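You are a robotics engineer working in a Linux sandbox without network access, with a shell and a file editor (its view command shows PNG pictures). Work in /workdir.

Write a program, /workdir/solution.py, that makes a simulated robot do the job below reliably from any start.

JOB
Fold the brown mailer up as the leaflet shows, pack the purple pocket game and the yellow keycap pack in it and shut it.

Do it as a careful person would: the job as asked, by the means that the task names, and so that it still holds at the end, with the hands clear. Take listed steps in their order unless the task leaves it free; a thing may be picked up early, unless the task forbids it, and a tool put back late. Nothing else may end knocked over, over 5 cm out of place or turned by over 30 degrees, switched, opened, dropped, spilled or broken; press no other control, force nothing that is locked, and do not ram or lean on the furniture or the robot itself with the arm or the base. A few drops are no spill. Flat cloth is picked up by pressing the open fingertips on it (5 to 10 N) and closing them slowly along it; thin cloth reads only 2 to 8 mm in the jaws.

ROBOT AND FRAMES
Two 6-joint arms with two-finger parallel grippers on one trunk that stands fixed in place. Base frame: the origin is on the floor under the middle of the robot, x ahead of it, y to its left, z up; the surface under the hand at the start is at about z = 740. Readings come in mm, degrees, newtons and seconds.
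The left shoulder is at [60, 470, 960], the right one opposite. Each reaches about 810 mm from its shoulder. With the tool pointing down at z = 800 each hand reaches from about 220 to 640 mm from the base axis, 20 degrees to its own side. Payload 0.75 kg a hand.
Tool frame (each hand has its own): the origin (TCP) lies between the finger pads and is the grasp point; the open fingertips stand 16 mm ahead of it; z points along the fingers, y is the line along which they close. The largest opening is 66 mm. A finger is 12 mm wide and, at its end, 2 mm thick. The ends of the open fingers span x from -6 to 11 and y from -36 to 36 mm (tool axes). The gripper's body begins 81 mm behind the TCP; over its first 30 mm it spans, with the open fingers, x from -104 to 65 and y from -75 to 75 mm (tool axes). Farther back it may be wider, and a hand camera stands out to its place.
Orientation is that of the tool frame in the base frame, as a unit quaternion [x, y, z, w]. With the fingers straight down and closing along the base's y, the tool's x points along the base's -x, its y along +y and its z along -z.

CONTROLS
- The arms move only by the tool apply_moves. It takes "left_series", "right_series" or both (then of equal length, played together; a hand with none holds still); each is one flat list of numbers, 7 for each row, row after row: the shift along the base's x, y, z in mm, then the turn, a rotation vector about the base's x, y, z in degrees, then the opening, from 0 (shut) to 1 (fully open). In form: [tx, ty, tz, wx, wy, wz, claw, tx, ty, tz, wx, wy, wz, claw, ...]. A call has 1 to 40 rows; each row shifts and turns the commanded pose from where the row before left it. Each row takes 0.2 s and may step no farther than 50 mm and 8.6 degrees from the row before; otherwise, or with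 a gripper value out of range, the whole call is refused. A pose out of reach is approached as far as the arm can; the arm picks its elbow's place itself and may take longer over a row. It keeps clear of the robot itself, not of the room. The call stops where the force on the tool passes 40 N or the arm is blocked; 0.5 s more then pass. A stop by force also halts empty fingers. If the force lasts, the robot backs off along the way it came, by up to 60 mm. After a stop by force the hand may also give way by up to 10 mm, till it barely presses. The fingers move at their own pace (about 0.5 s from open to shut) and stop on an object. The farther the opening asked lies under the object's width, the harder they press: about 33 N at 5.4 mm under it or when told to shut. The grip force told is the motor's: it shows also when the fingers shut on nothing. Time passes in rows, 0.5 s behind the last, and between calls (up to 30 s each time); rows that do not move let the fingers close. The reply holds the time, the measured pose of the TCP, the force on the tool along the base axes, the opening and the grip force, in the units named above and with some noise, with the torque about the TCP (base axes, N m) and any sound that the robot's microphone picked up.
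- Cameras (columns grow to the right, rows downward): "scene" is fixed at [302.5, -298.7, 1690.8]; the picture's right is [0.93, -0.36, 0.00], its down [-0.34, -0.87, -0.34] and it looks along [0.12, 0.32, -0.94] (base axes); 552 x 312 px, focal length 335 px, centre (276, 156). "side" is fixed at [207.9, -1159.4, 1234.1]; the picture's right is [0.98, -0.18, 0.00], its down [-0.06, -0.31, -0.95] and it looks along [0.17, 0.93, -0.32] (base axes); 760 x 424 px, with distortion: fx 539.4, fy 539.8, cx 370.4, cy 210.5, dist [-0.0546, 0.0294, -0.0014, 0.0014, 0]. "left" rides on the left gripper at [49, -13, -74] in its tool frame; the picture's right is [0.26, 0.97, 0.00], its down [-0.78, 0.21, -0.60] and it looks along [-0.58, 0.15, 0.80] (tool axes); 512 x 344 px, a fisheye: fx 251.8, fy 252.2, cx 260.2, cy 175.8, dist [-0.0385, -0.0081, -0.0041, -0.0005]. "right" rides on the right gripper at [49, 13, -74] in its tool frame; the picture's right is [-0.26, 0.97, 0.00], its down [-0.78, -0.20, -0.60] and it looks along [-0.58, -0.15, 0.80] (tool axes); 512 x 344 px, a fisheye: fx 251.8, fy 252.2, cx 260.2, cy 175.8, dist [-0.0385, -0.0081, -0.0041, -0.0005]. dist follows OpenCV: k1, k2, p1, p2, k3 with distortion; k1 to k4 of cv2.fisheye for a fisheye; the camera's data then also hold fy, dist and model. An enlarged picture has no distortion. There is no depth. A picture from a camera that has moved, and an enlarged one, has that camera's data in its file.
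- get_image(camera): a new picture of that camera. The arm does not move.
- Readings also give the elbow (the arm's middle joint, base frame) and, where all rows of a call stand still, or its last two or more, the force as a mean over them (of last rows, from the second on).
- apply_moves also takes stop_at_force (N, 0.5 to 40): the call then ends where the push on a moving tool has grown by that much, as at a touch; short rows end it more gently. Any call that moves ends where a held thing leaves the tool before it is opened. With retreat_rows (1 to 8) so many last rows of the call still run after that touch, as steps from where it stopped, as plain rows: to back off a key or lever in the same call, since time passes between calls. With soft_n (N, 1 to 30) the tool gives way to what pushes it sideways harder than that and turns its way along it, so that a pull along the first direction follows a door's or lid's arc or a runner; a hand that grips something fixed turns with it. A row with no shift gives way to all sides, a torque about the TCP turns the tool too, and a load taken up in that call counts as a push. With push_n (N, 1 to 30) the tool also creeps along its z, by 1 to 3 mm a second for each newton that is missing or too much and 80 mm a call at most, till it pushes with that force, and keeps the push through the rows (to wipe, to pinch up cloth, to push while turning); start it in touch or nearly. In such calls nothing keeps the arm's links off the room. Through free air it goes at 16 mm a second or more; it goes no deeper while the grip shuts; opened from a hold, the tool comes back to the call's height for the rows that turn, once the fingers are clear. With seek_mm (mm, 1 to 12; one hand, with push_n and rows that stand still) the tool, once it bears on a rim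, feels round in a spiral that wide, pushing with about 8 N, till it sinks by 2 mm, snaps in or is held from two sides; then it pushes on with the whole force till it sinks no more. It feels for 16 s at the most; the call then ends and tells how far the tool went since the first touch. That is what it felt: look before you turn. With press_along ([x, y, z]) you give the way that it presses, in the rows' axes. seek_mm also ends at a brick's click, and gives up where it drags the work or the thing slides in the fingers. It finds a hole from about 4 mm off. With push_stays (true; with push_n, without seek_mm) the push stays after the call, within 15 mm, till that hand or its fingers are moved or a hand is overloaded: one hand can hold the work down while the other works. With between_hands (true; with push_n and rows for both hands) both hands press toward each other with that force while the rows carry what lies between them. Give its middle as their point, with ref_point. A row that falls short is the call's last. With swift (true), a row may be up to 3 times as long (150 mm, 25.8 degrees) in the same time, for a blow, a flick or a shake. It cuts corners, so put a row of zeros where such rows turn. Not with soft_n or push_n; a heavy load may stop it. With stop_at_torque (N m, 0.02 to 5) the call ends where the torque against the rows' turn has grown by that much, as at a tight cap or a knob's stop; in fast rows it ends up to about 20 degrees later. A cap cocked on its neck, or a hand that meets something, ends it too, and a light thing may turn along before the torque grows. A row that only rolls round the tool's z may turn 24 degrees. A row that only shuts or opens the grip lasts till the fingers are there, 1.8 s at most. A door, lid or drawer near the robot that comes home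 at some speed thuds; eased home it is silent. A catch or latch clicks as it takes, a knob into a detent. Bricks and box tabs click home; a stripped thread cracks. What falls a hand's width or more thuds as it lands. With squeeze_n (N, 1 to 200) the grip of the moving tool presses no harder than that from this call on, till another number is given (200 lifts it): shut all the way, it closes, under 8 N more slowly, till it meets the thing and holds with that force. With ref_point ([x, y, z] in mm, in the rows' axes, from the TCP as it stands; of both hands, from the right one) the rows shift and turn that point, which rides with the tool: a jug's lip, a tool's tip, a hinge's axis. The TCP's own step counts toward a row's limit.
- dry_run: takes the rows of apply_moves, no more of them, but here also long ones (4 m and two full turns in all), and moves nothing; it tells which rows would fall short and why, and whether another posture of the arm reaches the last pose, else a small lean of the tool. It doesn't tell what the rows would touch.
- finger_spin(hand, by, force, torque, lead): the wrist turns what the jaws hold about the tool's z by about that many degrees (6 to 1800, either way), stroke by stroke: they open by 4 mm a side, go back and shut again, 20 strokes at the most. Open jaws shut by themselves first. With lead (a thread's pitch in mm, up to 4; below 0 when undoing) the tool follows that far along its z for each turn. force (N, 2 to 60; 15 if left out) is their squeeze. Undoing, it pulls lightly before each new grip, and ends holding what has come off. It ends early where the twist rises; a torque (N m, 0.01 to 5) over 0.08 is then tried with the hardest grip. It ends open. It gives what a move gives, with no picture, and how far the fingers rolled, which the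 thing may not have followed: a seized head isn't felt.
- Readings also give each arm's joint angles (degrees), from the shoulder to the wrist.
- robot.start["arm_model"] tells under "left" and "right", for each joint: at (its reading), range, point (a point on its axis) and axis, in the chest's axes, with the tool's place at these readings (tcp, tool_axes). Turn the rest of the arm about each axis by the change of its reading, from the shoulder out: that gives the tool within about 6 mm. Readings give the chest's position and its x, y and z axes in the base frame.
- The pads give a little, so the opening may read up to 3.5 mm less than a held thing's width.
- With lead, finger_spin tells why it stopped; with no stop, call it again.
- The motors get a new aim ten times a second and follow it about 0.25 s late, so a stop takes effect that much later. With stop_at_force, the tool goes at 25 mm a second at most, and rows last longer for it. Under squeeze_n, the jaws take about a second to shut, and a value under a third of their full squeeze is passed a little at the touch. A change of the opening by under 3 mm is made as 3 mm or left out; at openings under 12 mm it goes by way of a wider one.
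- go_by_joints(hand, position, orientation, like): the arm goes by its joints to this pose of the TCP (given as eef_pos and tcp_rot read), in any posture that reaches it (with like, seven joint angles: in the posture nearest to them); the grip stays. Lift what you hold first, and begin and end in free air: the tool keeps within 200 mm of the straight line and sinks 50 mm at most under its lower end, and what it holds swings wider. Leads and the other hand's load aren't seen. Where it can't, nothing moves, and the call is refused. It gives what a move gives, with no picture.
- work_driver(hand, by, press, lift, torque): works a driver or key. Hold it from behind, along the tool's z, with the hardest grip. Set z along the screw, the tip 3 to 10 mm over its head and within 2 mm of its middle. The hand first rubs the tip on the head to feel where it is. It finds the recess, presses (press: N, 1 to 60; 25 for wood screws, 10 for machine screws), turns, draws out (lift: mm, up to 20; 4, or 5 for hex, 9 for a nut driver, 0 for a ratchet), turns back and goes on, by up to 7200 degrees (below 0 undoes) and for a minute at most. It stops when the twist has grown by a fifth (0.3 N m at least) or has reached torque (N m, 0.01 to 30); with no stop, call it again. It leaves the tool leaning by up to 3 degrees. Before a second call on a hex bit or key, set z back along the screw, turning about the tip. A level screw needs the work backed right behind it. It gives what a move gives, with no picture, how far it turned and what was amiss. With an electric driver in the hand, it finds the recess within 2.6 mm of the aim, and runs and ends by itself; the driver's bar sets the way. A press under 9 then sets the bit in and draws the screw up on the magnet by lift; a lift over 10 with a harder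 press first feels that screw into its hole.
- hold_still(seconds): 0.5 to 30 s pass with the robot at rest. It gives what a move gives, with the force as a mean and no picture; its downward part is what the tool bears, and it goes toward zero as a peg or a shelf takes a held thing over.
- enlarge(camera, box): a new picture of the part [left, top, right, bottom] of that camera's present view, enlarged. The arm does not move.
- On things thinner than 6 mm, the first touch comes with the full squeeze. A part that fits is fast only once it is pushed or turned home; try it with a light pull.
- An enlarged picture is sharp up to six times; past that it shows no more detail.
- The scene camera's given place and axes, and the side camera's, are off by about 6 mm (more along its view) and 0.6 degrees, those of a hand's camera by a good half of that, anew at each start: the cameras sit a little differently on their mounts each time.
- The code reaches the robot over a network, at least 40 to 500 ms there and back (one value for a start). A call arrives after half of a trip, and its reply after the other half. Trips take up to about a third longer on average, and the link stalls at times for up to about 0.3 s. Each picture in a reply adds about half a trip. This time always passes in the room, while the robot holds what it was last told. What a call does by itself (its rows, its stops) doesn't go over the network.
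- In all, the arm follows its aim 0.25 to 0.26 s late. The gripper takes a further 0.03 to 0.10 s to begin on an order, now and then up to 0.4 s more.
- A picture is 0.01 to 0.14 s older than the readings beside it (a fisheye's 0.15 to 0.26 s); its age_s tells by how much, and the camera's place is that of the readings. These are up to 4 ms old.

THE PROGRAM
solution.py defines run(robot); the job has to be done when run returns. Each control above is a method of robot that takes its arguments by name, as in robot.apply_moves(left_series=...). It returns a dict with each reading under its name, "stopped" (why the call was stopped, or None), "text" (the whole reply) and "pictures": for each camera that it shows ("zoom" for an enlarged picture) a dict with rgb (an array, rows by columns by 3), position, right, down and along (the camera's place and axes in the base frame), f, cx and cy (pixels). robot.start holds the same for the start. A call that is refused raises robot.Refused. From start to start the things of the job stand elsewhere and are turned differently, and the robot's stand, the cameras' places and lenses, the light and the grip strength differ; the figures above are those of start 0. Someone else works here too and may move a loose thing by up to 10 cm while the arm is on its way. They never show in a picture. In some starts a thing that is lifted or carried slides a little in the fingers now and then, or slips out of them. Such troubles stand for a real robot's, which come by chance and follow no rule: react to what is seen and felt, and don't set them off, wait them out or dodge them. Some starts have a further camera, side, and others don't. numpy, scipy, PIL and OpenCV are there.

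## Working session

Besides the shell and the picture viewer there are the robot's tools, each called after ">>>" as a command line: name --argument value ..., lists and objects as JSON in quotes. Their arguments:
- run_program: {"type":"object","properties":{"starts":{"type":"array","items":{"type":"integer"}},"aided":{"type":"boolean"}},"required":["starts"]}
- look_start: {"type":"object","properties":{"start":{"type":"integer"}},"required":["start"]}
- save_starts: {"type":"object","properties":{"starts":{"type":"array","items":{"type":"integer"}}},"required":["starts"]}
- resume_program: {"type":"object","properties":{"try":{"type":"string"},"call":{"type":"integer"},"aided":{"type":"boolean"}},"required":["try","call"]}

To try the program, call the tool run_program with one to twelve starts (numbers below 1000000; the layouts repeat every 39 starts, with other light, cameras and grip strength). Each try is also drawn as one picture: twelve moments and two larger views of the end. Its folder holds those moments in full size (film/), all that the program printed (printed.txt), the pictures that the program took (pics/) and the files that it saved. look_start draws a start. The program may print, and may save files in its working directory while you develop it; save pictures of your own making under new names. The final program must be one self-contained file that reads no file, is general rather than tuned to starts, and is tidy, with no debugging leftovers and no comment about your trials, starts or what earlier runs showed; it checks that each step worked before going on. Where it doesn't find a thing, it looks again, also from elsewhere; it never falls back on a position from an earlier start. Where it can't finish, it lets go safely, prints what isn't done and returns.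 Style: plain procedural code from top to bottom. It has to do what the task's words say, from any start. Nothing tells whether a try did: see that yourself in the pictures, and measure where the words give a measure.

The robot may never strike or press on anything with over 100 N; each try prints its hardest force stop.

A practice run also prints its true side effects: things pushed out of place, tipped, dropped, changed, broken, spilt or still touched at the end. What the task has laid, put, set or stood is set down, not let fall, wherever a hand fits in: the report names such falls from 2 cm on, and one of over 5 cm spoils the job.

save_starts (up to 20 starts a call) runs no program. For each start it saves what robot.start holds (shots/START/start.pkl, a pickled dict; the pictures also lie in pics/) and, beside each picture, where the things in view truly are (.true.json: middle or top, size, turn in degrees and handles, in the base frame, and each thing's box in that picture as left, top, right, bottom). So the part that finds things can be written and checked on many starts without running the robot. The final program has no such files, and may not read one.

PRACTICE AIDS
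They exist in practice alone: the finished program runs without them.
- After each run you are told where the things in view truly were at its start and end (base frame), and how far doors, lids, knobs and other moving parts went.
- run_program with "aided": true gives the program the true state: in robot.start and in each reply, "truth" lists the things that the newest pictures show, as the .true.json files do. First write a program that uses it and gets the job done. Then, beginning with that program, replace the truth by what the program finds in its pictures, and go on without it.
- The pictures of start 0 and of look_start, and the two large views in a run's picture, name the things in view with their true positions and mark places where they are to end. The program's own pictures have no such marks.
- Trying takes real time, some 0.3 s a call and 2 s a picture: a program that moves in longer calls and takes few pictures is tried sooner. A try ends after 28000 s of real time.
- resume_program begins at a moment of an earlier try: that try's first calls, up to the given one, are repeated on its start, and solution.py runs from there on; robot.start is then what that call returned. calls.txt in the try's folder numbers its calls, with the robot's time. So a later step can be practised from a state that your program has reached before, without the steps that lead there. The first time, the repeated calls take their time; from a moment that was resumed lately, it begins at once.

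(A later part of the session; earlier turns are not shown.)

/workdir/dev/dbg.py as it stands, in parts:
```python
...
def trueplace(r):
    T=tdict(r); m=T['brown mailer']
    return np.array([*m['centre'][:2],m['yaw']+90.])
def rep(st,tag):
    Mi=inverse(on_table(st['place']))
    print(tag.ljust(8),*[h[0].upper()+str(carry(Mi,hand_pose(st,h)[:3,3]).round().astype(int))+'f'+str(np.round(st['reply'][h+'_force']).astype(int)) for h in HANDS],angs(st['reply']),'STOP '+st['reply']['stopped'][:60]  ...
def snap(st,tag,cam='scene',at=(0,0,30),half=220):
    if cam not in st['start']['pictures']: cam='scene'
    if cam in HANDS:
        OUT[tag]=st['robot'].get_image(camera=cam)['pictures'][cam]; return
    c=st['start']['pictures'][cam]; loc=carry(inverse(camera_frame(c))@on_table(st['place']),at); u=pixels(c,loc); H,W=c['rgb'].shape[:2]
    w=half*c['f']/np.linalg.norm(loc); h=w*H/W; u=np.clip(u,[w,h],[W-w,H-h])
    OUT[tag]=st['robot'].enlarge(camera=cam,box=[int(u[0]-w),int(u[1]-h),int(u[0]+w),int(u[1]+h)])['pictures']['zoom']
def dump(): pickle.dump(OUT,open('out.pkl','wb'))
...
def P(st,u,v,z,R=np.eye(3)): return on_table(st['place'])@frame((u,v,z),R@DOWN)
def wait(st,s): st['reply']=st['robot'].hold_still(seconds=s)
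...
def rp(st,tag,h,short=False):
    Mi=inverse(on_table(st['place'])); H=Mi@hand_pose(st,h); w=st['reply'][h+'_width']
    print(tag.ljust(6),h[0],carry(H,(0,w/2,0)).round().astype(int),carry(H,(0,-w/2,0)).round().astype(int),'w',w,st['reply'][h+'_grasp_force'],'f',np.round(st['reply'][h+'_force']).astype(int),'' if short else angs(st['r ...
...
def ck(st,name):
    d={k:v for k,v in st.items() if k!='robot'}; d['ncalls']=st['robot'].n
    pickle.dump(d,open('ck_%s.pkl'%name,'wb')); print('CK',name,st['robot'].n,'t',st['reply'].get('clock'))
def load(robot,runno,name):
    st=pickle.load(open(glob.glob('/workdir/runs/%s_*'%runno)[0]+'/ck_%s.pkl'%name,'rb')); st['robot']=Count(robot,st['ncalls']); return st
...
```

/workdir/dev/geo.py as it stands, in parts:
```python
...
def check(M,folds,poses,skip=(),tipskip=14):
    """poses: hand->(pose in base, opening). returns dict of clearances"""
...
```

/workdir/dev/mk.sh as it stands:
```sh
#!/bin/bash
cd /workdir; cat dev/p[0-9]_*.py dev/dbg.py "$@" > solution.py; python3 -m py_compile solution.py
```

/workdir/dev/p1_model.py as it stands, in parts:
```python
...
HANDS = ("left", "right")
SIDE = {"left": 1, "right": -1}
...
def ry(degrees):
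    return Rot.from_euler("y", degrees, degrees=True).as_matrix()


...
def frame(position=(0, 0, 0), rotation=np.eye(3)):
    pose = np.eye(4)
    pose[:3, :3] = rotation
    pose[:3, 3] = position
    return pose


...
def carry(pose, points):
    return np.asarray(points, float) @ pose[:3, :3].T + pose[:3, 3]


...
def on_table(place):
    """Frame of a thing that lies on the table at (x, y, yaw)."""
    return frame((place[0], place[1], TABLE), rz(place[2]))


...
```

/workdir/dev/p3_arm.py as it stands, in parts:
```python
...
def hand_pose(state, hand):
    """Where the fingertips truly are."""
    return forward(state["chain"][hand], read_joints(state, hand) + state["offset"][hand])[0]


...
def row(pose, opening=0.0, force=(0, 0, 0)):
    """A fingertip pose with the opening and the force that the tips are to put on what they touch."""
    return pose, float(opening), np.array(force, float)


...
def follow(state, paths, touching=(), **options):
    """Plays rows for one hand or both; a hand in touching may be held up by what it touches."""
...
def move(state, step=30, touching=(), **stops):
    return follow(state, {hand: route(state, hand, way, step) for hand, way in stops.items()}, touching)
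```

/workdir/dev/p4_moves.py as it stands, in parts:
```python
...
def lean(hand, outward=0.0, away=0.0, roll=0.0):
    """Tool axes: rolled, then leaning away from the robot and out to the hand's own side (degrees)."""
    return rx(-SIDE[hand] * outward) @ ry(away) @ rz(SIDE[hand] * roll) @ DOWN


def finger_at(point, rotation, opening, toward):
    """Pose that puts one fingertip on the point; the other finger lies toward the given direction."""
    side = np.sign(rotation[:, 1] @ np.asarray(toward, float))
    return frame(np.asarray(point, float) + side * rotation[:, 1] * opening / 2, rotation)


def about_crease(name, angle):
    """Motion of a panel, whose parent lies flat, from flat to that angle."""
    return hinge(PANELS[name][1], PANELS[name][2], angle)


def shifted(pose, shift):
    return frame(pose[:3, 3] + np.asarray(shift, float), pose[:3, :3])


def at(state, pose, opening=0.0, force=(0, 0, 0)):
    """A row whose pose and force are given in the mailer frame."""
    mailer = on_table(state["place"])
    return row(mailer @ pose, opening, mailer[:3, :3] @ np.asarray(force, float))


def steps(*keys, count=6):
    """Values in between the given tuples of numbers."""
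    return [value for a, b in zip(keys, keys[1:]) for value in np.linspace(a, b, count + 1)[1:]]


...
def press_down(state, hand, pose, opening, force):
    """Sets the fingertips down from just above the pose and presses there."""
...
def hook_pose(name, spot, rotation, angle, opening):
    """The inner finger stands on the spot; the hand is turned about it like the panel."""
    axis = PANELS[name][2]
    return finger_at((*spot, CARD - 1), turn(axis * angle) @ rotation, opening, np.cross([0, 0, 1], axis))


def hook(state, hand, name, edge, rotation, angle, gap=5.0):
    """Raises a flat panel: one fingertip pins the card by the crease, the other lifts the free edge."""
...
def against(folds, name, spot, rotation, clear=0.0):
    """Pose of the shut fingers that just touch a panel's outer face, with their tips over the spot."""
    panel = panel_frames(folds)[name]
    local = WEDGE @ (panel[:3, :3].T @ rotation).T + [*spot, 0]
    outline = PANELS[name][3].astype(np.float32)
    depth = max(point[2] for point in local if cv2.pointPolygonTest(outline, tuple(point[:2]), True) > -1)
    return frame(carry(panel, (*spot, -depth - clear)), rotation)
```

View /workdir/dev/m.png

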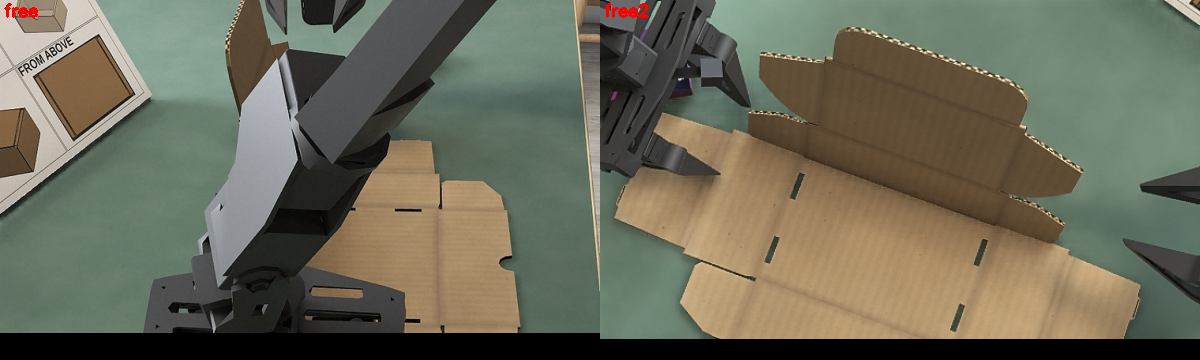

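```bash
cd /workdir; cat > dev/e13.py <<'E'
def run(robot):
    st=load(robot,'026','e'); p=lambda *a: P(st,*a)
    try:
        h='right'; o='left'; s=-1
        R=lean(h,10,0,-90)
        move(st,**{h:[at(st,frame((20,s*200,170),lean(h,40,0,90)),66),at(st,frame((-20,s*180,170),lean(h,10,0,0)),66),at(st,frame((-80,s*80,110),R),66)]})
        st['robot'].get_image(camera='scene'); wait(st,.5)
        st['place']=trueplace(st['reply']); rep(st,'pre')
        hook(st,h,'front',(-109.5,s*45),R,28,gap=6)
        ck(st,'a')
        Rf=ry(-15)@R
        def T(r,psi,op,dz=0): return at(st,finger_at((-52.5-r*np.cos(np.radians(psi)),s*45,1.5+r*np.sin(np.radians(psi))+dz),Rf,op,(1,0,0)),op)
        move(st,20,**{h:[T(64,2,50,25),T(64,2,50)]}); rp(st,'pre',h)
        follow(st,{h:[T(*k) for k in steps((64,2,50),(53,3,50),(48,20,50),(44,50,50),count=5)]},HANDS); rp(st,'fork',h)
        follow(st,{h:[T(*k) for k in steps((44,50,50),(43,90,50),(43,120,30),count=6)]},HANDS); rp(st,'120',h)
        follow(st,{h:[T(*k) for k in steps((43,120,30),(43,141,28),count=6)]},HANDS); rp(st,'141',h); snap(st,'over','scene',(0,0,30))
        wait(st,4)
        follow(st,{h:[T(*k) for k in steps((43,141,28),(46,110,40),(50,70,50),count=5)]+[T(50,70,50,dz) for dz in (15,35,60)]},HANDS); rp(st,'free',h)
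        snap(st,'free','scene',(0,0,30))
        ck(st,'b')
    finally: dump()
E
dev/mk.sh dev/e13.py
```

```text
(no output)
```

>>> resume_program --try "026_start20" --call 29 --aided true

```text
start 20: the program ran to its end; ended at 129 s after 17 calls; force stops 0; side effects: mailer left roll is still touched; picture: runs/027_start20/film.png
truly, at the start (base frame, mm): brown mailer middle [316.0, -14.0, 741.0], turned -88.0 degrees; purple pocket game middle [437.0, 232.0, 748.0], turned 35.0 degrees; brown mailer inside top [320.0, -14.0, 743.0], turned -88.0 degrees; yellow keycap pack middle [402.0, -379.0, 748.0], turned -41.0 degrees; brown mailer left outer wall middle [313.0, 98.0, 741.0], turned to -0.0 degrees (shut 90.0, open 0.0); brown mailer left wall top middle [312.0, 130.0, 741.0], turned to 0.0 degrees (shut 90.0, open 0.0); brown mailer left inner wall middle [311.0, 161.0, 741.0], turned to 0.0 degrees (shut 90.0, open 0.0); brown mailer left back ear middle [392.0, 91.0, 741.0], turned to 0.0 degrees (shut 90.0, open 0.0); brown mailer right inner wall middle [321.0, -189.0, 741.0], turned to 0.0 degrees (shut 90.0, open 0.0); brown mailer left front ear middle [233.0, 86.0, 741.0], turned to -0.0 degrees (shut 90.0, open 0.0); brown mailer right wall top middle [320.0, -158.0, 741.0], turned to 0.0 degrees (shut 90.0, open 0.0); brown mailer right back ear middle [399.0, -115.0, 741.0], turned to 0.0 degrees (shut 90.0, open 0.0); brown mailer back wall middle [397.0, -12.0, 741.0], turned to -0.0 degrees (shut 90.0, open 0.0); brown mailer left lid wing middle [474.0, 83.0, 741.0], turned to 0.0 degrees (shut 90.0, open 0.0); brown mailer right outer wall middle [319.0, -126.0, 741.0], turned to -0.0 degrees (shut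 90.0, open 0.0); brown mailer right lid wing middle [480.0, -102.0, 741.0], turned to 0.0 degrees (shut 90.0, open 0.0)
truly, at the end (base frame, mm): brown mailer middle [444.0, 8.0, 742.0], turned -60.0 degrees; purple pocket game middle [437.0, 232.0, 748.0], turned 35.0 degrees; brown mailer inside top [448.0, 10.0, 743.0], turned -60.0 degrees; yellow keycap pack middle [402.0, -379.0, 748.0], turned -41.0 degrees; brown mailer left back ear middle [445.0, 127.0, 768.0], turned to -0.9 degrees (shut 90.0, open 0.0); brown mailer left wall top middle [373.0, 133.0, 741.0], turned to -0.6 degrees (shut 90.0, open 0.0); brown mailer left outer wall middle [389.0, 106.0, 742.0], turned to -0.2 degrees (shut 90.0, open 0.0); brown mailer left inner wall middle [358.0, 161.0, 742.0], turned to 1.8 degrees (shut 90.0, open 0.0); brown mailer left lid wing middle [466.0, 127.0, 847.0], turned to 1.1 degrees (shut 90.0, open 0.0); brown mailer left front ear middle [325.0, 59.0, 749.0], turned to 0.9 degrees (shut 90.0, open 0.0); brown mailer front wall middle [375.0, -31.0, 749.0], turned to 15.1 degrees (shut 90.0, open 0.0); brown mailer back wall middle [496.0, 38.0, 769.0], turned to 76.2 degrees (shut 90.0, open 0.0); brown mailer right front ear middle [427.0, -120.0, 749.0], turned to -0.0 degrees (shut 90.0, open 0.0); brown mailer lid middle [512.0, 47.0, 847.0], turned to 1.0 degrees (shut 90.0, open 0.0); brown mailer right outer wall middle [500.0, -89.0, 742.0], turned to 0.5 degrees (shut 90.0, open 0.0); brown mailer tuck flap middle [526.0, 55.0, 920.0], turned to 0.2 degrees (shut 90.0, open 0.0)
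truly, parts that move: brown mailer left outer wall turns from 90 (shut) to 0 (open) degrees: -0 at the start, -0.3 to 2.7 on the way, -0.2 at the end; brown mailer left wall top turns from 90 (shut) to 0 (open) degrees: 0 at the start, -0.6 to 4 on the way, -0.6 at the end; brown mailer left inner wall turns from 90 (shut) to 0 (open) degrees: 0 at the start, 0 to 2 on the way, 1.8 at the end; brown mailer left back ear turns from 90 (shut) to 0 (open) degrees: 0 at the start, -5.4 to 1.6 on the way, -0.9 at the end; brown mailer right inner wall turns from 90 (shut) to 0 (open) degrees: 0 at the start, 0 to 0 on the way, -0 at the end; brown mailer left front ear turns from 90 (shut) to 0 (open) degrees: -0 at the start, -0 to 2.6 on the way, 0.9 at the end; brown mailer right wall top turns from 90 (shut) to 0 (open) degrees: 0 at the start, 0 to 0 on the way, 0 at the end; brown mailer right back ear turns from 90 (shut) to 0 (open) degrees: 0 at the start, -5.4 to 0.2 on the way, -1 at the end
pre      L[ 44 142   3]f[ 5  3 18] R[-79 -80 110]f[-2 -4  0] [16] [382  -5 742] 5.0 t0 B:78 lfe:1 lbe:-1 li:0 lw:1 rw:4 
hook front (50.1 2.6) (115.5 -0.1) (53.8 2.0) (111.5 -0.3) (52.6 3.2) (102.4 29.2) 31.1 rest 12.7 [381.  -5.   4.]
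CK a 38 t 107.3
pre    r [-116  -47    2] [-68 -47  15] w 50.0 0.0 f [2 1 0] [16] [381  -5 742] 4.0 t0 F:12 B:78 lfe:1 lbe:-1 li:0 lw:1 
fork   r [-84 -47  30] [-35 -47  43] w 50.5 1.4 f [-2  1 -2] [16] [397  -4 759] 11.0 t8 F:18 B:78 lfe:1 lbe:-1 lo:2 lt:4 li:1 lw:1 rbe:-1 
120    r [-33 -52  35] [ -3 -52  43] w 30.4 2.0 f [ -7 -13   0] [16] [434   5 757] 26.0 t8 F:29 B:76 lfe:1 lbe:0 lo:2 lt:3 li:2 lw:1 rbe:-1 
141    r [-19 -52  23] [  9 -52  30] w 28.1 1.5 f [ 0 -4  0] [16] [444   8 745] 29.0 t3 F:32 B:76 L:1 lfe:1 lbe:0 lo:2 li:1 lw:1 
free   r [-71 -45 104] [-22 -45 117] w 50.5 0.1 f [-1 -2 -2] [16] [444   8 742] 30.0 t0 F:15 B:76 L:1 lfe:0 lbe:0 li:1 lw:1 
CK b 46 t 128.9
```

```bash
cd /workdir; python3 - <<'E'
s=open('dev/e13.py').read()
s=s.replace("""        hook(st,h,'front'""","""        H=frame((0,-s*134,2),lean(o,33,0,90))
        move(st,10,**{o:[row(shifted(hand_pose(st,o),(0,0,25)),60),at(st,shifted(H,(0,0,25)),60)]}); press_down(st,o,H,60,20); rp(st,'hold',o)
        hook(st,h,'front'""")
open('dev/e13.py','w').write(s)
E
dev/mk.sh dev/e13.py
```

```text
(no output)
```

>>> resume_program --try "026_start20" --call 29 --aided true

```text
start 20: the program ran to its end; ended at 135 s after 19 calls; force stops 0; side effects: mailer left side is still touched; mailer left roll is still touched; picture: runs/028_start20/film.png
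truly, at the start (base frame, mm): brown mailer middle [316.0, -14.0, 741.0], turned -88.0 degrees; purple pocket game middle [437.0, 232.0, 748.0], turned 35.0 degrees; brown mailer inside top [320.0, -14.0, 743.0], turned -88.0 degrees; yellow keycap pack middle [402.0, -379.0, 748.0], turned -41.0 degrees; brown mailer left outer wall middle [313.0, 98.0, 741.0], turned to -0.0 degrees (shut 90.0, open 0.0); brown mailer left wall top middle [312.0, 130.0, 741.0], turned to 0.0 degrees (shut 90.0, open 0.0); brown mailer left inner wall middle [311.0, 161.0, 741.0], turned to 0.0 degrees (shut 90.0, open 0.0); brown mailer left back ear middle [392.0, 91.0, 741.0], turned to 0.0 degrees (shut 90.0, open 0.0); brown mailer right inner wall middle [321.0, -189.0, 741.0], turned to 0.0 degrees (shut 90.0, open 0.0); brown mailer left front ear middle [233.0, 86.0, 741.0], turned to -0.0 degrees (shut 90.0, open 0.0); brown mailer right wall top middle [320.0, -158.0, 741.0], turned to 0.0 degrees (shut 90.0, open 0.0); brown mailer right back ear middle [399.0, -115.0, 741.0], turned to 0.0 degrees (shut 90.0, open 0.0); brown mailer back wall middle [397.0, -12.0, 741.0], turned to -0.0 degrees (shut 90.0, open 0.0); brown mailer left lid wing middle [474.0, 83.0, 741.0], turned to 0.0 degrees (shut 90.0, open 0.0); brown mailer right outer wall middle [319.0, -126.0, 741.0], turned to -0.0 degrees (shut 90.0, open 0.0); brown mailer right lid wing middle [480.0, -102.0, 741.0], turned to 0.0 degrees (shut 90.0, open 0.0)
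truly, at the end (base frame, mm): brown mailer middle [411.0, 1.0, 742.0], turned -74.0 degrees; purple pocket game middle [437.0, 232.0, 748.0], turned 35.0 degrees; brown mailer inside top [414.0, 2.0, 743.0], turned -74.0 degrees; yellow keycap pack middle [402.0, -379.0, 748.0], turned -41.0 degrees; brown mailer left wall top middle [370.0, 139.0, 741.0], turned to 0.4 degrees (shut 90.0, open 0.0); brown mailer left inner wall middle [361.0, 169.0, 742.0], turned to 0.6 degrees (shut 90.0, open 0.0); brown mailer left outer wall middle [379.0, 108.0, 741.0], turned to -0.1 degrees (shut 90.0, open 0.0); brown mailer left back ear middle [438.0, 116.0, 768.0], turned to -1.0 degrees (shut 90.0, open 0.0); brown mailer left front ear middle [312.0, 79.0, 759.0], turned to 1.4 degrees (shut 90.0, open 0.0); brown mailer front wall middle [340.0, -20.0, 760.0], turned to 40.2 degrees (shut 90.0, open 0.0); brown mailer left lid wing middle [457.0, 111.0, 847.0], turned to 1.1 degrees (shut 90.0, open 0.0); brown mailer right front ear middle [370.0, -118.0, 759.0], turned to 0.0 degrees (shut 90.0, open 0.0); brown mailer back wall middle [467.0, 18.0, 769.0], turned to 77.1 degrees (shut 90.0, open 0.0); brown mailer lid middle [483.0, 22.0, 847.0], turned to 1.0 degrees (shut 90.0, open 0.0); brown mailer right outer wall middle [442.0, -106.0, 742.0], turned to -0.0 degrees (shut 90.0, open 0.0); brown mailer right lid wing middle [508.0, -67.0, 848.0], turned to 4.4 degrees (shut 90.0, open 0.0)
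truly, parts that move: brown mailer left outer wall turns from 90 (shut) to 0 (open) degrees: -0 at the start, -0.2 to 2.5 on the way, -0.1 at the end; brown mailer left wall top turns from 90 (shut) to 0 (open) degrees: 0 at the start, -0.3 to 1.4 on the way, 0.4 at the end; brown mailer left inner wall turns from 90 (shut) to 0 (open) degrees: 0 at the start, 0 to 0.7 on the way, 0.6 at the end; brown mailer left back ear turns from 90 (shut) to 0 (open) degrees: 0 at the start, -1.1 to 0 on the way, -1 at the end; brown mailer right inner wall turns from 90 (shut) to 0 (open) degrees: 0 at the start, 0 to 0 on the way, -0 at the end; brown mailer left front ear turns from 90 (shut) to 0 (open) degrees: -0 at the start, -0 to 1.4 on the way, 1.4 at the end; brown mailer right wall top turns from 90 (shut) to 0 (open) degrees: 0 at the start, 0 to 0 on the way, 0 at the end; brown mailer right back ear turns from 90 (shut) to 0 (open) degrees: 0 at the start, -1.1 to 0 on the way, -1 at the end
pre      L[ 44 142   3]f[ 5  3 18] R[-79 -79 110]f[-1  0 -1] [16] [382  -5 742] 5.0 t0 B:78 lfe:1 lbe:-1 li:0 lw:1 rw:4 
hold   l [-29 133   2] [ 31 133   2] w 59.7 0.3 f [ 4 -6 16] [16] [380  -4 742] 5.0 t0 B:77 lfe:1 lbe:-1 lt:1 li:0 lw:1 rw:4 
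hook front (51.6 2.8) (117.5 0.1) (53.8 1.8) (111.7 -0.5) (52.0 2.6) (102.2 28.9) 31.2 rest 12.8 [380.  -3.   5.]
CK a 40 t 113.0
pre    r [-116  -47    4] [-68 -47  17] w 50.0 0.1 f [-2 -5  0] [16] [380  -3 741] 5.0 t0 F:12 B:77 lfe:1 lbe:-1 lt:1 lw:1 
fork   r [-89 -47  27] [-39 -46  39] w 51.1 1.8 f [-4 -3 -2] [16] [391  -2 747] 9.0 t3 F:29 B:77 lfe:1 lbe:-1 lo:2 lt:1 lw:1 rbe:-1 
120    r [-35 -44  37] [ -6 -44  45] w 30.6 1.5 f [-3 -1 -1] [16] [403  -1 742] 13.0 t0 F:76 B:77 lfe:0 lbe:-1 lt:0 lw:1 rbe:-1 
141    r [-25 -44  26] [  2 -44  34] w 28.3 2.0 f [-7 -5  0] [16] [410   1 742] 16.0 t0 F:73 B:77 lfe:0 lbe:-1 lw:1 rbe:-1 
free   r [-71 -46 105] [-22 -46 118] w 50.7 0.1 f [ 0  1 -2] [16] [411   1 742] 16.0 t0 F:40 B:77 L:1 lfe:1 lbe:-1 lw:1 rw:4 
CK b 48 t 134.5
```

```bash
cd /workdir
cat > dev/t.py <<'E'
exec(open('/workdir/dev/geo.py').read())
h='right';o='left';s=-1
M=on_table((390,0,0))
def fork(psi,d,v,R,op):
    edge=carry(about_crease('front',psi),(-109.5,v,0))
    return finger_at(edge+R[:,2]*d,R,op,(1,0,0))
for hl in (33,45):
  H=M@frame((0,134,2),lean(o,hl,0,90))
  for roll,out in ((-90,10),(-90,25),(90,10),(90,0)):
    for v in (20,50):
        R=lean(h,out,-15,roll); res=[]
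        for psi,pose,op in ((0,hook_pose('front',(-49.5,v),lean(h,out,0,roll),0,66),66),(28,hook_pose('front',(-49.5,v),lean(h,out,0,roll),28,60),60),(12,fork(12,8,v,R,50),50),(70,fork(70,14,v,R,50),50),(141,finger_at(carry(about_crease('front',141),(-95.5,v,0)),R,28,(1,0,0)),28)):
            c=check(M,{'back':78,'front':psi},{h:(M@pose,op),o:(H,60)},skip=('front',))
            res.append((c['hands'],c['r ik'],c['r beam'],c['r near'][0][0],c['r q'][-1]))
        print(hl,roll,out,v,res,c['l table'],c['l near'][0],c['l ik'])
E
python3 dev/t.py | sed 's/np.float64//g'
```

```text
33 -90 10 20 [(51, (0.0), 56, 77, -33), (7, (0.0), 108, 24, -43), (67, (0.0), 29, 52, -11), (74, (0.0), 74, 51, -18), (44, (0.0), 108, 39, -23)] 9 (6, 'left front ear', 'f+1') 0.0
33 -90 10 50 [(32, (0.0), 56, 77, -30), (2, (3.7), 108, 24, -39), (49, (0.0), 29, 23, -11), (52, (0.0), 74, 21, -17), (30, (0.0), 108, 27, -22)] 9 (6, 'left front ear', 'f+1') 0.0
33 -90 25 20 [(87, (0.0), 56, 75, -54), (51, (0.0), 106, 26, -57), (106, (0.0), 29, 44, -11), (101, (0.0), 71, 42, -23), (82, (0.0), 106, 36, -32)] 9 (6, 'left front ear', 'f+1') 0.0
33 -90 25 50 [(70, (0.0), 56, 75, -48), (27, (0.0), 106, 26, -52), (81, (0.0), 29, 26, -10), (80, (0.0), 71, 23, -21), (59, (0.0), 106, 32, -28)] 9 (6, 'left front ear', 'f+1') 0.0
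33 90 10 20 [(82, (0.0), 56, 77, 147), (61, (0.0), 108, 24, 137), (89, (0.0), 29, 51, 169), (83, (0.0), 74, 49, 162), (63, (0.0), 108, 39, 157)] 9 (6, 'left front ear', 'f+1') 0.0
33 90 10 50 [(54, (0.0), 56, 77, 150), (31, (3.6), 108, 24, 141), (63, (0.0), 29, 22, 169), (65, (0.0), 74, 20, 163), (38, (0.0), 108, 27, 158)] 9 (6, 'left front ear', 'f+1') 0.0
33 90 0 20 [(64, (0.0), 56, 78, 153), (44, (5.5), 108, 25, 142), (72, (0.0), 30, 48, 168), (69, (0.0), 75, 47, 162), (44, (0.0), 109, 40, 157)] 9 (6, 'left front ear', 'f+1') 0.0
33 90 0 50 [(36, (0.0), 56, 78, 155), (18, (13.1), 108, 25, 143), (46, (0.0), 30, 20, 167), (54, (0.0), 75, 19, 161), (20, (0.0), 109, 24, 157)] 9 (6, 'left front ear', 'f+1') 0.0
45 -90 10 20 [(70, (0.0), 56, 77, -33), (27, (0.0), 108, 24, -43), (84, (0.0), 29, 52, -11), (89, (0.0), 74, 51, -18), (62, (0.0), 108, 39, -23)] -9 (10, 'left front ear', 'f+1') 0.0
45 -90 10 50 [(51, (0.0), 56, 77, -30), (6, (3.7), 108, 24, -39), (66, (0.0), 29, 23, -11), (74, (0.0), 74, 21, -17), (43, (0.0), 108, 27, -22)] -9 (10, 'left front ear', 'f+1') 0.0
45 -90 25 20 [(101, (0.0), 56, 75, -54), (70, (0.0), 106, 26, -57), (110, (0.0), 29, 44, -11), (112, (0.0), 71, 42, -23), (101, (0.0), 106, 36, -32)] -9 (10, 'left front ear', 'f+1') 0.0
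45 -90 25 50 [(76, (0.0), 56, 75, -48), (47, (0.0), 106, 26, -52), (82, (0.0), 29, 26, -10), (86, (0.0), 71, 23, -21), (79, (0.0), 106, 32, -28)] -9 (10, 'left front ear', 'f+1') 0.0
45 90 10 20 [(96, (0.0), 56, 77, 147), (83, (0.0), 108, 24, 137), (105, (0.0), 29, 51, 169), (100, (0.0), 74, 49, 162), (85, (0.0), 108, 39, 157)] -9 (10, 'left front ear', 'f+1') 0.0
45 90 10 50 [(69, (0.0), 56, 77, 150), (53, (3.6), 108, 24, 141), (78, (0.0), 29, 22, 169), (79, (0.0), 74, 20, 163), (57, (0.0), 108, 27, 158)] -9 (10, 'left front ear', 'f+1') 0.0
45 90 0 20 [(77, (0.0), 56, 78, 153), (65, (5.5), 108, 25, 142), (87, (0.0), 30, 48, 168), (85, (0.0), 75, 47, 162), (66, (0.0), 109, 40, 157)] -9 (10, 'left front ear', 'f+1') 0.0
45 90 0 50 [(51, (0.0), 56, 78, 155), (36, (13.1), 108, 25, 143), (61, (0.0), 30, 20, 167), (65, (0.0), 75, 19, 161), (38, (0.0), 109, 24, 157)] -9 (10, 'left front ear', 'f+1') 0.0
```

```bash
cd /workdir; cat > dev/e13.py <<'E'
def run(robot):
    st=load(robot,'028','a'); p=lambda *a: P(st,*a)
    try:
        h='right'; o='left'; s=-1
        H=frame((0,-s*134,2),lean(o,33,0,90))
        follow(st,{o:[at(st,H,60,(0,0,-f)) for f in (23,26)]},HANDS); rp(st,'hold',o); print(st['reply']['left_wrist_torque'])
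        Rf=lean(h,25,-15,-90); v=-s*50
        def E(psi,d,op,out=0,dz=0): return at(st,finger_at(carry(about_crease('front',psi),(-109.5,v,0))+Rf[:,2]*d+[-out,0,dz],Rf,op,(1,0,0)),op)
        def T(r,psi,op,dz=0): return at(st,finger_at(carry(about_crease('front',psi),(-52.5-r,v,0))+[0,0,dz],Rf,op,(1,0,0)),op)
        move(st,20,**{h:[E(12,7,50,8,30),E(12,7,50,8)]}); rp(st,'pre',h)
        follow(st,{h:[E(*k) for k in steps((12,7,50,8),(12,7,50,0),count=2)+steps((12,7,50,0),(45,7,50,0),count=8)]},HANDS); rp(st,'45',h)
        follow(st,{h:[E(*k) for k in steps((45,7,50),(72,13,50),count=7)]},HANDS); rp(st,'72',h)
        follow(st,{h:[T(*k) for k in steps((44,75,50),(44,120,30),count=9)]},HANDS); rp(st,'120',h)
        follow(st,{h:[T(*k) for k in steps((44,120,30),(44,141,28),count=6)]},HANDS); rp(st,'141',h); snap(st,'over','scene',(0,0,30))
        wait(st,4)
        follow(st,{h:[T(*k) for k in steps((44,141,28),(46,110,40),(50,70,50),count=5)]+[T(50,70,50,dz) for dz in (15,35,60)]},HANDS); rp(st,'free',h)
        snap(st,'free','scene',(0,0,30))
        ck(st,'b')
    finally: dump()
E
dev/mk.sh dev/e13.py
```

```text
(no output)
```

>>> resume_program --try "028_start20" --call 40 --aided true

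```text
start 20: the program ran to its end; ended at 137 s after 10 calls; force stops 0; side effects: mailer left side is still touched; picture: runs/029_start20/film.png
truly, at the start (base frame, mm): brown mailer middle [316.0, -14.0, 741.0], turned -88.0 degrees; purple pocket game middle [437.0, 232.0, 748.0], turned 35.0 degrees; brown mailer inside top [320.0, -14.0, 743.0], turned -88.0 degrees; yellow keycap pack middle [402.0, -379.0, 748.0], turned -41.0 degrees; brown mailer left outer wall middle [313.0, 98.0, 741.0], turned to -0.0 degrees (shut 90.0, open 0.0); brown mailer left wall top middle [312.0, 130.0, 741.0], turned to 0.0 degrees (shut 90.0, open 0.0); brown mailer left inner wall middle [311.0, 161.0, 741.0], turned to 0.0 degrees (shut 90.0, open 0.0); brown mailer left back ear middle [392.0, 91.0, 741.0], turned to 0.0 degrees (shut 90.0, open 0.0); brown mailer right inner wall middle [321.0, -189.0, 741.0], turned to 0.0 degrees (shut 90.0, open 0.0); brown mailer left front ear middle [233.0, 86.0, 741.0], turned to -0.0 degrees (shut 90.0, open 0.0); brown mailer right wall top middle [320.0, -158.0, 741.0], turned to 0.0 degrees (shut 90.0, open 0.0); brown mailer right back ear middle [399.0, -115.0, 741.0], turned to 0.0 degrees (shut 90.0, open 0.0); brown mailer back wall middle [397.0, -12.0, 741.0], turned to -0.0 degrees (shut 90.0, open 0.0); brown mailer left lid wing middle [474.0, 83.0, 741.0], turned to 0.0 degrees (shut 90.0, open 0.0); brown mailer right outer wall middle [319.0, -126.0, 741.0], turned to -0.0 degrees (shut 90.0, open 0.0); brown mailer right lid wing middle [480.0, -102.0, 741.0], turned to 0.0 degrees (shut 90.0, open 0.0)
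truly, at the end (base frame, mm): brown mailer middle [381.0, -2.0, 742.0], turned -84.0 degrees; purple pocket game middle [437.0, 232.0, 748.0], turned 35.0 degrees; brown mailer inside top [385.0, -2.0, 743.0], turned -84.0 degrees; yellow keycap pack middle [402.0, -379.0, 748.0], turned -41.0 degrees; brown mailer left wall top middle [367.0, 141.0, 741.0], turned to 1.1 degrees (shut 90.0, open 0.0); brown mailer left outer wall middle [370.0, 109.0, 741.0], turned to -0.1 degrees (shut 90.0, open 0.0); brown mailer left inner wall middle [364.0, 172.0, 742.0], turned to 0.6 degrees (shut 90.0, open 0.0); brown mailer left back ear middle [429.0, 106.0, 768.0], turned to -1.0 degrees (shut 90.0, open 0.0); brown mailer left front ear middle [313.0, 94.0, 768.0], turned to -1.3 degrees (shut 90.0, open 0.0); brown mailer front wall middle [324.0, -8.0, 769.0], turned to 79.1 degrees (shut 90.0, open 0.0); brown mailer left lid wing middle [446.0, 97.0, 848.0], turned to 1.1 degrees (shut 90.0, open 0.0); brown mailer lid middle [456.0, 5.0, 847.0], turned to 1.0 degrees (shut 90.0, open 0.0); brown mailer back wall middle [440.0, 3.0, 769.0], turned to 77.5 degrees (shut 90.0, open 0.0); brown mailer tuck flap middle [471.0, 7.0, 921.0], turned to 0.2 degrees (shut 90.0, open 0.0); brown mailer right front ear middle [334.0, -111.0, 768.0], turned to -1.3 degrees (shut 90.0, open 0.0); brown mailer right lid wing middle [464.0, -87.0, 848.0], turned to 4.4 degrees (shut 90.0, open 0.0)
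truly, parts that move: brown mailer left outer wall turns from 90 (shut) to 0 (open) degrees: -0 at the start, -0.2 to 0.8 on the way, -0.1 at the end; brown mailer left wall top turns from 90 (shut) to 0 (open) degrees: 0 at the start, -0.3 to 1.1 on the way, 1.1 at the end; brown mailer left inner wall turns from 90 (shut) to 0 (open) degrees: 0 at the start, 0 to 0.7 on the way, 0.6 at the end; brown mailer left back ear turns from 90 (shut) to 0 (open) degrees: 0 at the start, -1.1 to 0 on the way, -1 at the end; brown mailer right inner wall turns from 90 (shut) to 0 (open) degrees: 0 at the start, 0 to 0 on the way, -0 at the end; brown mailer left front ear turns from 90 (shut) to 0 (open) degrees: -0 at the start, -2.7 to 1 on the way, -1.3 at the end; brown mailer right wall top turns from 90 (shut) to 0 (open) degrees: 0 at the start, 0 to 0 on the way, 0 at the end; brown mailer right back ear turns from 90 (shut) to 0 (open) degrees: 0 at the start, -1.1 to 0 on the way, -1 at the end
hold   l [-29 134   2] [ 31 135   3] w 59.7 0.1 f [ 3 -5 21] [16] [380  -3 742] 5.0 t0 F:12 B:77 lfe:1 lbe:-1 lt:1 lw:1 rbe:-1 
[-0.29, 0.4, -0.16]
pre    r [-116   54    8] [-68  48  20] w 50.0 0.1 f [ 0 -1  0] [16] [380  -3 742] 5.0 t0 F:12 B:77 L:1 lfe:1 lbe:-1 lt:1 lw:1 
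45     r [-102   52   25] [-53  48  36] w 50.9 2.7 f [-2  3 -4] [16] [381  -3 743] 6.0 t1 F:30 B:77 L:1 lfe:1 lbe:-1 lo:0 lt:1 lw:1 rbe:-1 
72     r [-76  56  42] [-27  51  54] w 50.5 1.5 f [-4 -2 -2] [16] [381  -3 742] 6.0 t0 F:66 B:77 L:1 lfe:1 lbe:-1 lt:1 lw:1 rbe:-1 
120    r [-36  52  42] [-7 49 49] w 30.2 1.2 f [-5 -4  1] [16] [381  -3 741] 6.0 t0 F:115 B:77 L:1 lfe:1 lbe:-1 lt:1 lw:1 rbe:-1 
141    r [-22  53  33] [ 4 50 40] w 27.7 2.1 f [-1  2  4] [16] [381  -3 741] 6.0 t0 F:136 B:77 L:1 lfe:-2 lbe:-1 lt:1 lw:1 rfe:-2 rbe:-1 
free   r [-73  51 103] [-24  45 114] w 50.2 0.1 f [ 1  3 -2] [16] [381  -3 742] 6.0 t0 F:79 B:77 L:1 lfe:-1 lbe:-1 lt:1 lw:1 rfe:-1 rw:4 
CK b 50 t 137.0
```

```bash
cd /workdir
cat > dev/e14.py <<'E'
def ear_path(st,h,wall,top,F):
    s=SIDE[h]; name=h+' '+wall+' ear'; u={'front':-90,'back':90}[wall]
    R=lean(h,48,{'front':-12,'back':-20}[wall])
    def A(a,clear=0): return against({**F,name:a},name,(u,s*114),R,clear)
    return A
def run(robot):
    st=load(robot,'029','b'); p=lambda *a: P(st,*a)
    try:
        h='right'; o='left'; s=-1; st['place']=trueplace(st['reply']); F={'front':79,'back':78}
        for wall in ('front','back'):
            A=ear_path(st,h,wall,135,F)
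            pre=shifted(A(0,10),(0,s*45,25))
            move(st,30,**{h:[at(st,frame((-40 if wall=='front' else 10,s*180,130),pre[:3,:3]),0),at(st,pre,0),at(st,A(0,10),0)]}); rp(st,'pre',h)
            st['robot'].get_image(camera='scene')
            follow(st,{h:[at(st,A(*k)) for k in steps((0,10),(0,0),count=2)+steps((0,0),(70,0),count=8)]},HANDS); rp(st,'70',h)
            follow(st,{h:[at(st,A(*k)) for k in steps((70,0),(140,0),count=8)]},HANDS); rp(st,'140',h); print(carry(A(140),(0,0,0))); snap(st,wall,'scene',(0,-50,30),130)
            wait(st,4)
            follow(st,{h:[at(st,A(*k)) for k in steps((140,0),(65,4),count=8)]+[at(st,shifted(A(65,4),(0,s*d,d*.8))) for d in (15,40,70)]},HANDS); rp(st,'free',h)
        snap(st,'free','scene',(0,-50,30),130)
        ck(st,'a')
    finally: dump()
E
dev/mk.sh dev/e14.py
```

```text
(no output)
```

>>> resume_program --try "029_start20" --call 50 --aided true

```text
start 20: the program ran to its end; ended at 173 s after 15 calls; force stops 0; side effects: mailer left side is still touched; picture: runs/030_start20/film.png
truly, at the start (base frame, mm): brown mailer middle [316.0, -14.0, 741.0], turned -88.0 degrees; purple pocket game middle [437.0, 232.0, 748.0], turned 35.0 degrees; brown mailer inside top [320.0, -14.0, 743.0], turned -88.0 degrees; yellow keycap pack middle [402.0, -379.0, 748.0], turned -41.0 degrees; brown mailer left outer wall middle [313.0, 98.0, 741.0], turned to -0.0 degrees (shut 90.0, open 0.0); brown mailer left wall top middle [312.0, 130.0, 741.0], turned to 0.0 degrees (shut 90.0, open 0.0); brown mailer left inner wall middle [311.0, 161.0, 741.0], turned to 0.0 degrees (shut 90.0, open 0.0); brown mailer left back ear middle [392.0, 91.0, 741.0], turned to 0.0 degrees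 (shut 90.0, open 0.0); brown mailer right inner wall middle [321.0, -189.0, 741.0], turned to 0.0 degrees (shut 90.0, open 0.0); brown mailer left front ear middle [233.0, 86.0, 741.0], turned to -0.0 degrees (shut 90.0, open 0.0); brown mailer right wall top middle [320.0, -158.0, 741.0], turned to 0.0 degrees (shut 90.0, open 0.0); brown mailer right back ear middle [399.0, -115.0, 741.0], turned to 0.0 degrees (shut 90.0, open 0.0); brown mailer back wall middle [397.0, -12.0, 741.0], turned to -0.0 degrees (shut 90.0, open 0.0); brown mailer left lid wing middle [474.0, 83.0, 741.0], turned to 0.0 degrees (shut 90.0, open 0.0); brown mailer right outer wall middle [319.0, -126.0, 741.0], turned to -0.0 degrees (shut 90.0, open 0.0); brown mailer right lid wing middle [480.0, -102.0, 741.0], turned to 0.0 degrees (shut 90.0, open 0.0)
truly, at the end (base frame, mm): brown mailer middle [381.0, -2.0, 742.0], turned -84.0 degrees; purple pocket game middle [437.0, 232.0, 748.0], turned 35.0 degrees; brown mailer inside top [385.0, -1.0, 743.0], turned -84.0 degrees; yellow keycap pack middle [402.0, -379.0, 748.0], turned -41.0 degrees; brown mailer left wall top middle [367.0, 141.0, 741.0], turned to 1.2 degrees (shut 90.0, open 0.0); brown mailer left outer wall middle [370.0, 110.0, 741.0], turned to -0.1 degrees (shut 90.0, open 0.0); brown mailer left inner wall middle [363.0, 172.0, 742.0], turned to 0.6 degrees (shut 90.0, open 0.0); brown mailer left back ear middle [435.0, 107.0, 766.0], turned to -1.0 degrees (shut 90.0, open 0.0); brown mailer left front ear middle [313.0, 95.0, 768.0], turned to -1.2 degrees (shut 90.0, open 0.0); brown mailer right inner wall middle [399.0, -176.0, 743.0], turned to 1.2 degrees (shut 90.0, open 0.0); brown mailer right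 lid wing middle [485.0, -84.0, 841.0], turned to 4.5 degrees (shut 90.0, open 0.0); brown mailer right wall top middle [396.0, -145.0, 742.0], turned to 1.3 degrees (shut 90.0, open 0.0); brown mailer right back ear middle [434.0, -84.0, 775.0], turned to 72.4 degrees (shut 90.0, open 0.0); brown mailer left lid wing middle [468.0, 100.0, 841.0], turned to 1.0 degrees (shut 90.0, open 0.0); brown mailer right outer wall middle [393.0, -113.0, 742.0], turned to 0.1 degrees (shut 90.0, open 0.0); brown mailer right front ear middle [335.0, -110.0, 768.0], turned to 1.1 degrees (shut 90.0, open 0.0)
truly, parts that move: brown mailer left outer wall turns from 90 (shut) to 0 (open) degrees: -0 at the start, -0.1 to 1.5 on the way, -0.1 at the end; brown mailer left wall top turns from 90 (shut) to 0 (open) degrees: 0 at the start, 0 to 1.2 on the way, 1.2 at the end; brown mailer left inner wall turns from 90 (shut) to 0 (open) degrees: 0 at the start, 0 to 0.6 on the way, 0.6 at the end; brown mailer left back ear turns from 90 (shut) to 0 (open) degrees: 0 at the start, -1 to 0 on the way, -1 at the end; brown mailer right inner wall turns from 90 (shut) to 0 (open) degrees: 0 at the start, 0 to 1.4 on the way, 1.2 at the end; brown mailer left front ear turns from 90 (shut) to 0 (open) degrees: -0 at the start, -2.7 to 1 on the way, -1.2 at the end; brown mailer right wall top turns from 90 (shut) to 0 (open) degrees: 0 at the start, 0 to 2.6 on the way, 1.3 at the end; brown mailer right back ear turns from 90 (shut) to 0 (open) degrees: 0 at the start, -1 to 125.7 on the way, 72.4 at the end
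pre    r [ -81 -114   34] [ -81 -114   34] w 0.0 17.9 f [-1 -1  0] [16] [381  -2 742] 6.0 t0 F:79 lfe:-1 lbe:-1 lt:1 lw:1 rfe:-1 rbe:-1 
70     r [-33 -95  43] [-33 -95  43] w 0.0 17.8 f [-2 -2  0] [16] [381  -2 744] 6.0 t1 F:115 lfe:-1 lbe:-1 lo:1 lt:1 lw:1 rfe:14 rbe:-1 ro:-5 rt:2 ri:1 
140    r [-34 -59  43] [-34 -59  43] w 0.0 17.7 f [-2  0  1] [16] [381  -2 741] 6.0 t0 F:118 B:77 lfe:-1 lbe:-1 lt:1 rfe:1 rbe:-1 rt:1 ri:1 
[-32.20998261 -59.0765732   43.64585591]
free   r [ -34 -171  101] [ -34 -171  101] w 0.0 17.7 f [ 2  0 -1] [16] [381  -2 741] 6.0 t0 B:77 lfe:-1 lbe:-1 lt:1 lw:1 rfe:1 rt:1 ri:1 rw:4 
pre    r [  89 -115   33] [  89 -115   33] w 0.0 17.6 f [ 0 -1 -1] [16] [381  -2 741] 6.0 t0 B:77 lfe:-1 lbe:-1 lt:1 lw:1 rbe:-1 rt:1 ri:1 rw:4 
70     r [  30 -100   40] [  30 -100   40] w 0.0 18.2 f [-2 -4 -1] [16] [381  -2 744] 6.0 t2 lfe:-1 lbe:-1 lo:1 lt:1 lw:1 rfe:1 rbe:60 rt:1 ri:1 rw:4 
140    r [ 36 -57  43] [ 36 -57  43] w 0.0 18.0 f [-1 -1  0] [16] [381  -2 741] 6.0 t0 B:65 L:0 lfe:-1 lbe:-1 lt:1 rfe:1 rbe:125 rt:1 rw:4 
[ 35.55581222 -56.84000434  43.4393706 ]
free   r [  33 -174   96] [  33 -174   96] w 0.0 17.6 f [ 0  0 -2] [16] [381  -2 742] 6.0 t0 lfe:-1 lbe:-1 lt:1 lw:1 rfe:1 rbe:72 rt:1 ri:1 rw:4 
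CK a 65 t 172.9
```

```bash
cd /workdir
cat > dev/e14.py <<'E'
def ear(st,h,wall,F,top=140):
    s=SIDE[h]; name=h+' '+wall+' ear'; u={'front':-71,'back':71}[wall]
    def A(a,clear=0):
        away=np.interp(a,(50,130),{'front':(-15,8),'back':(-12,-22)}[wall])
        return against({**F,name:a},name,(u,s*119),lean(h,48,away),clear)
    pre=shifted(A(0,10),(0,s*45,35))
    move(st,30,**{h:[at(st,frame((-40 if wall=='front' else 10,s*180,130),pre[:3,:3]),0),at(st,pre,0),at(st,A(0,10),0)]})
    st['robot'].get_image(camera='scene')
    follow(st,{h:[at(st,A(*k)) for k in steps((0,10),(0,0),count=2)+steps((0,0),(70,0),count=8)]},HANDS); rp(st,'70',h)
    follow(st,{h:[at(st,A(*k)) for k in steps((70,0),(top,0),count=8)]},HANDS); rp(st,'top',h); print(carry(A(top),(0,0,0)).round())
    wait(st,4)
    follow(st,{h:[at(st,A(*k)) for k in steps((top,0),(65,4),count=8)]+[at(st,shifted(A(65,4),(0,s*d,d*.8))) for d in (15,40,70)]},HANDS); rp(st,'free',h)
def hold(st,h,force=26):
    s=SIDE[h]; H=frame((0,s*134,2),lean(h,33,0,90))
    move(st,30,**{h:[at(st,shifted(H,(0,s*40,90)),60),at(st,shifted(H,(0,0,25)),60)]}); press_down(st,h,H,60,force); rp(st,'hold',h)
def lift(st,h,by=(0,0,90)):
    pose,op,_=st['last'][h]
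    follow(st,{h:[row(pose,op)]+[row(shifted(pose,np.array(by)*k),op) for k in (.1,.3,.6,1)]},HANDS)
def run(robot):
    st=load(robot,'029','b'); p=lambda *a: P(st,*a)
    try:
        st['place']=trueplace(st['reply']); F={'front':79,'back':78}
        for wall in ('front','back'): ear(st,'right',wall,F)
        hold(st,'right'); lift(st,'left',(0,40,90)); ck(st,'a')
        for wall in ('front','back'): ear(st,'left',wall,F)
        snap(st,'free','scene',(0,0,30),170); snap(st,'side','side',(0,0,30),170)
        ck(st,'b')
    finally: dump()
E
dev/mk.sh dev/e14.py
```

```text
(no output)
```

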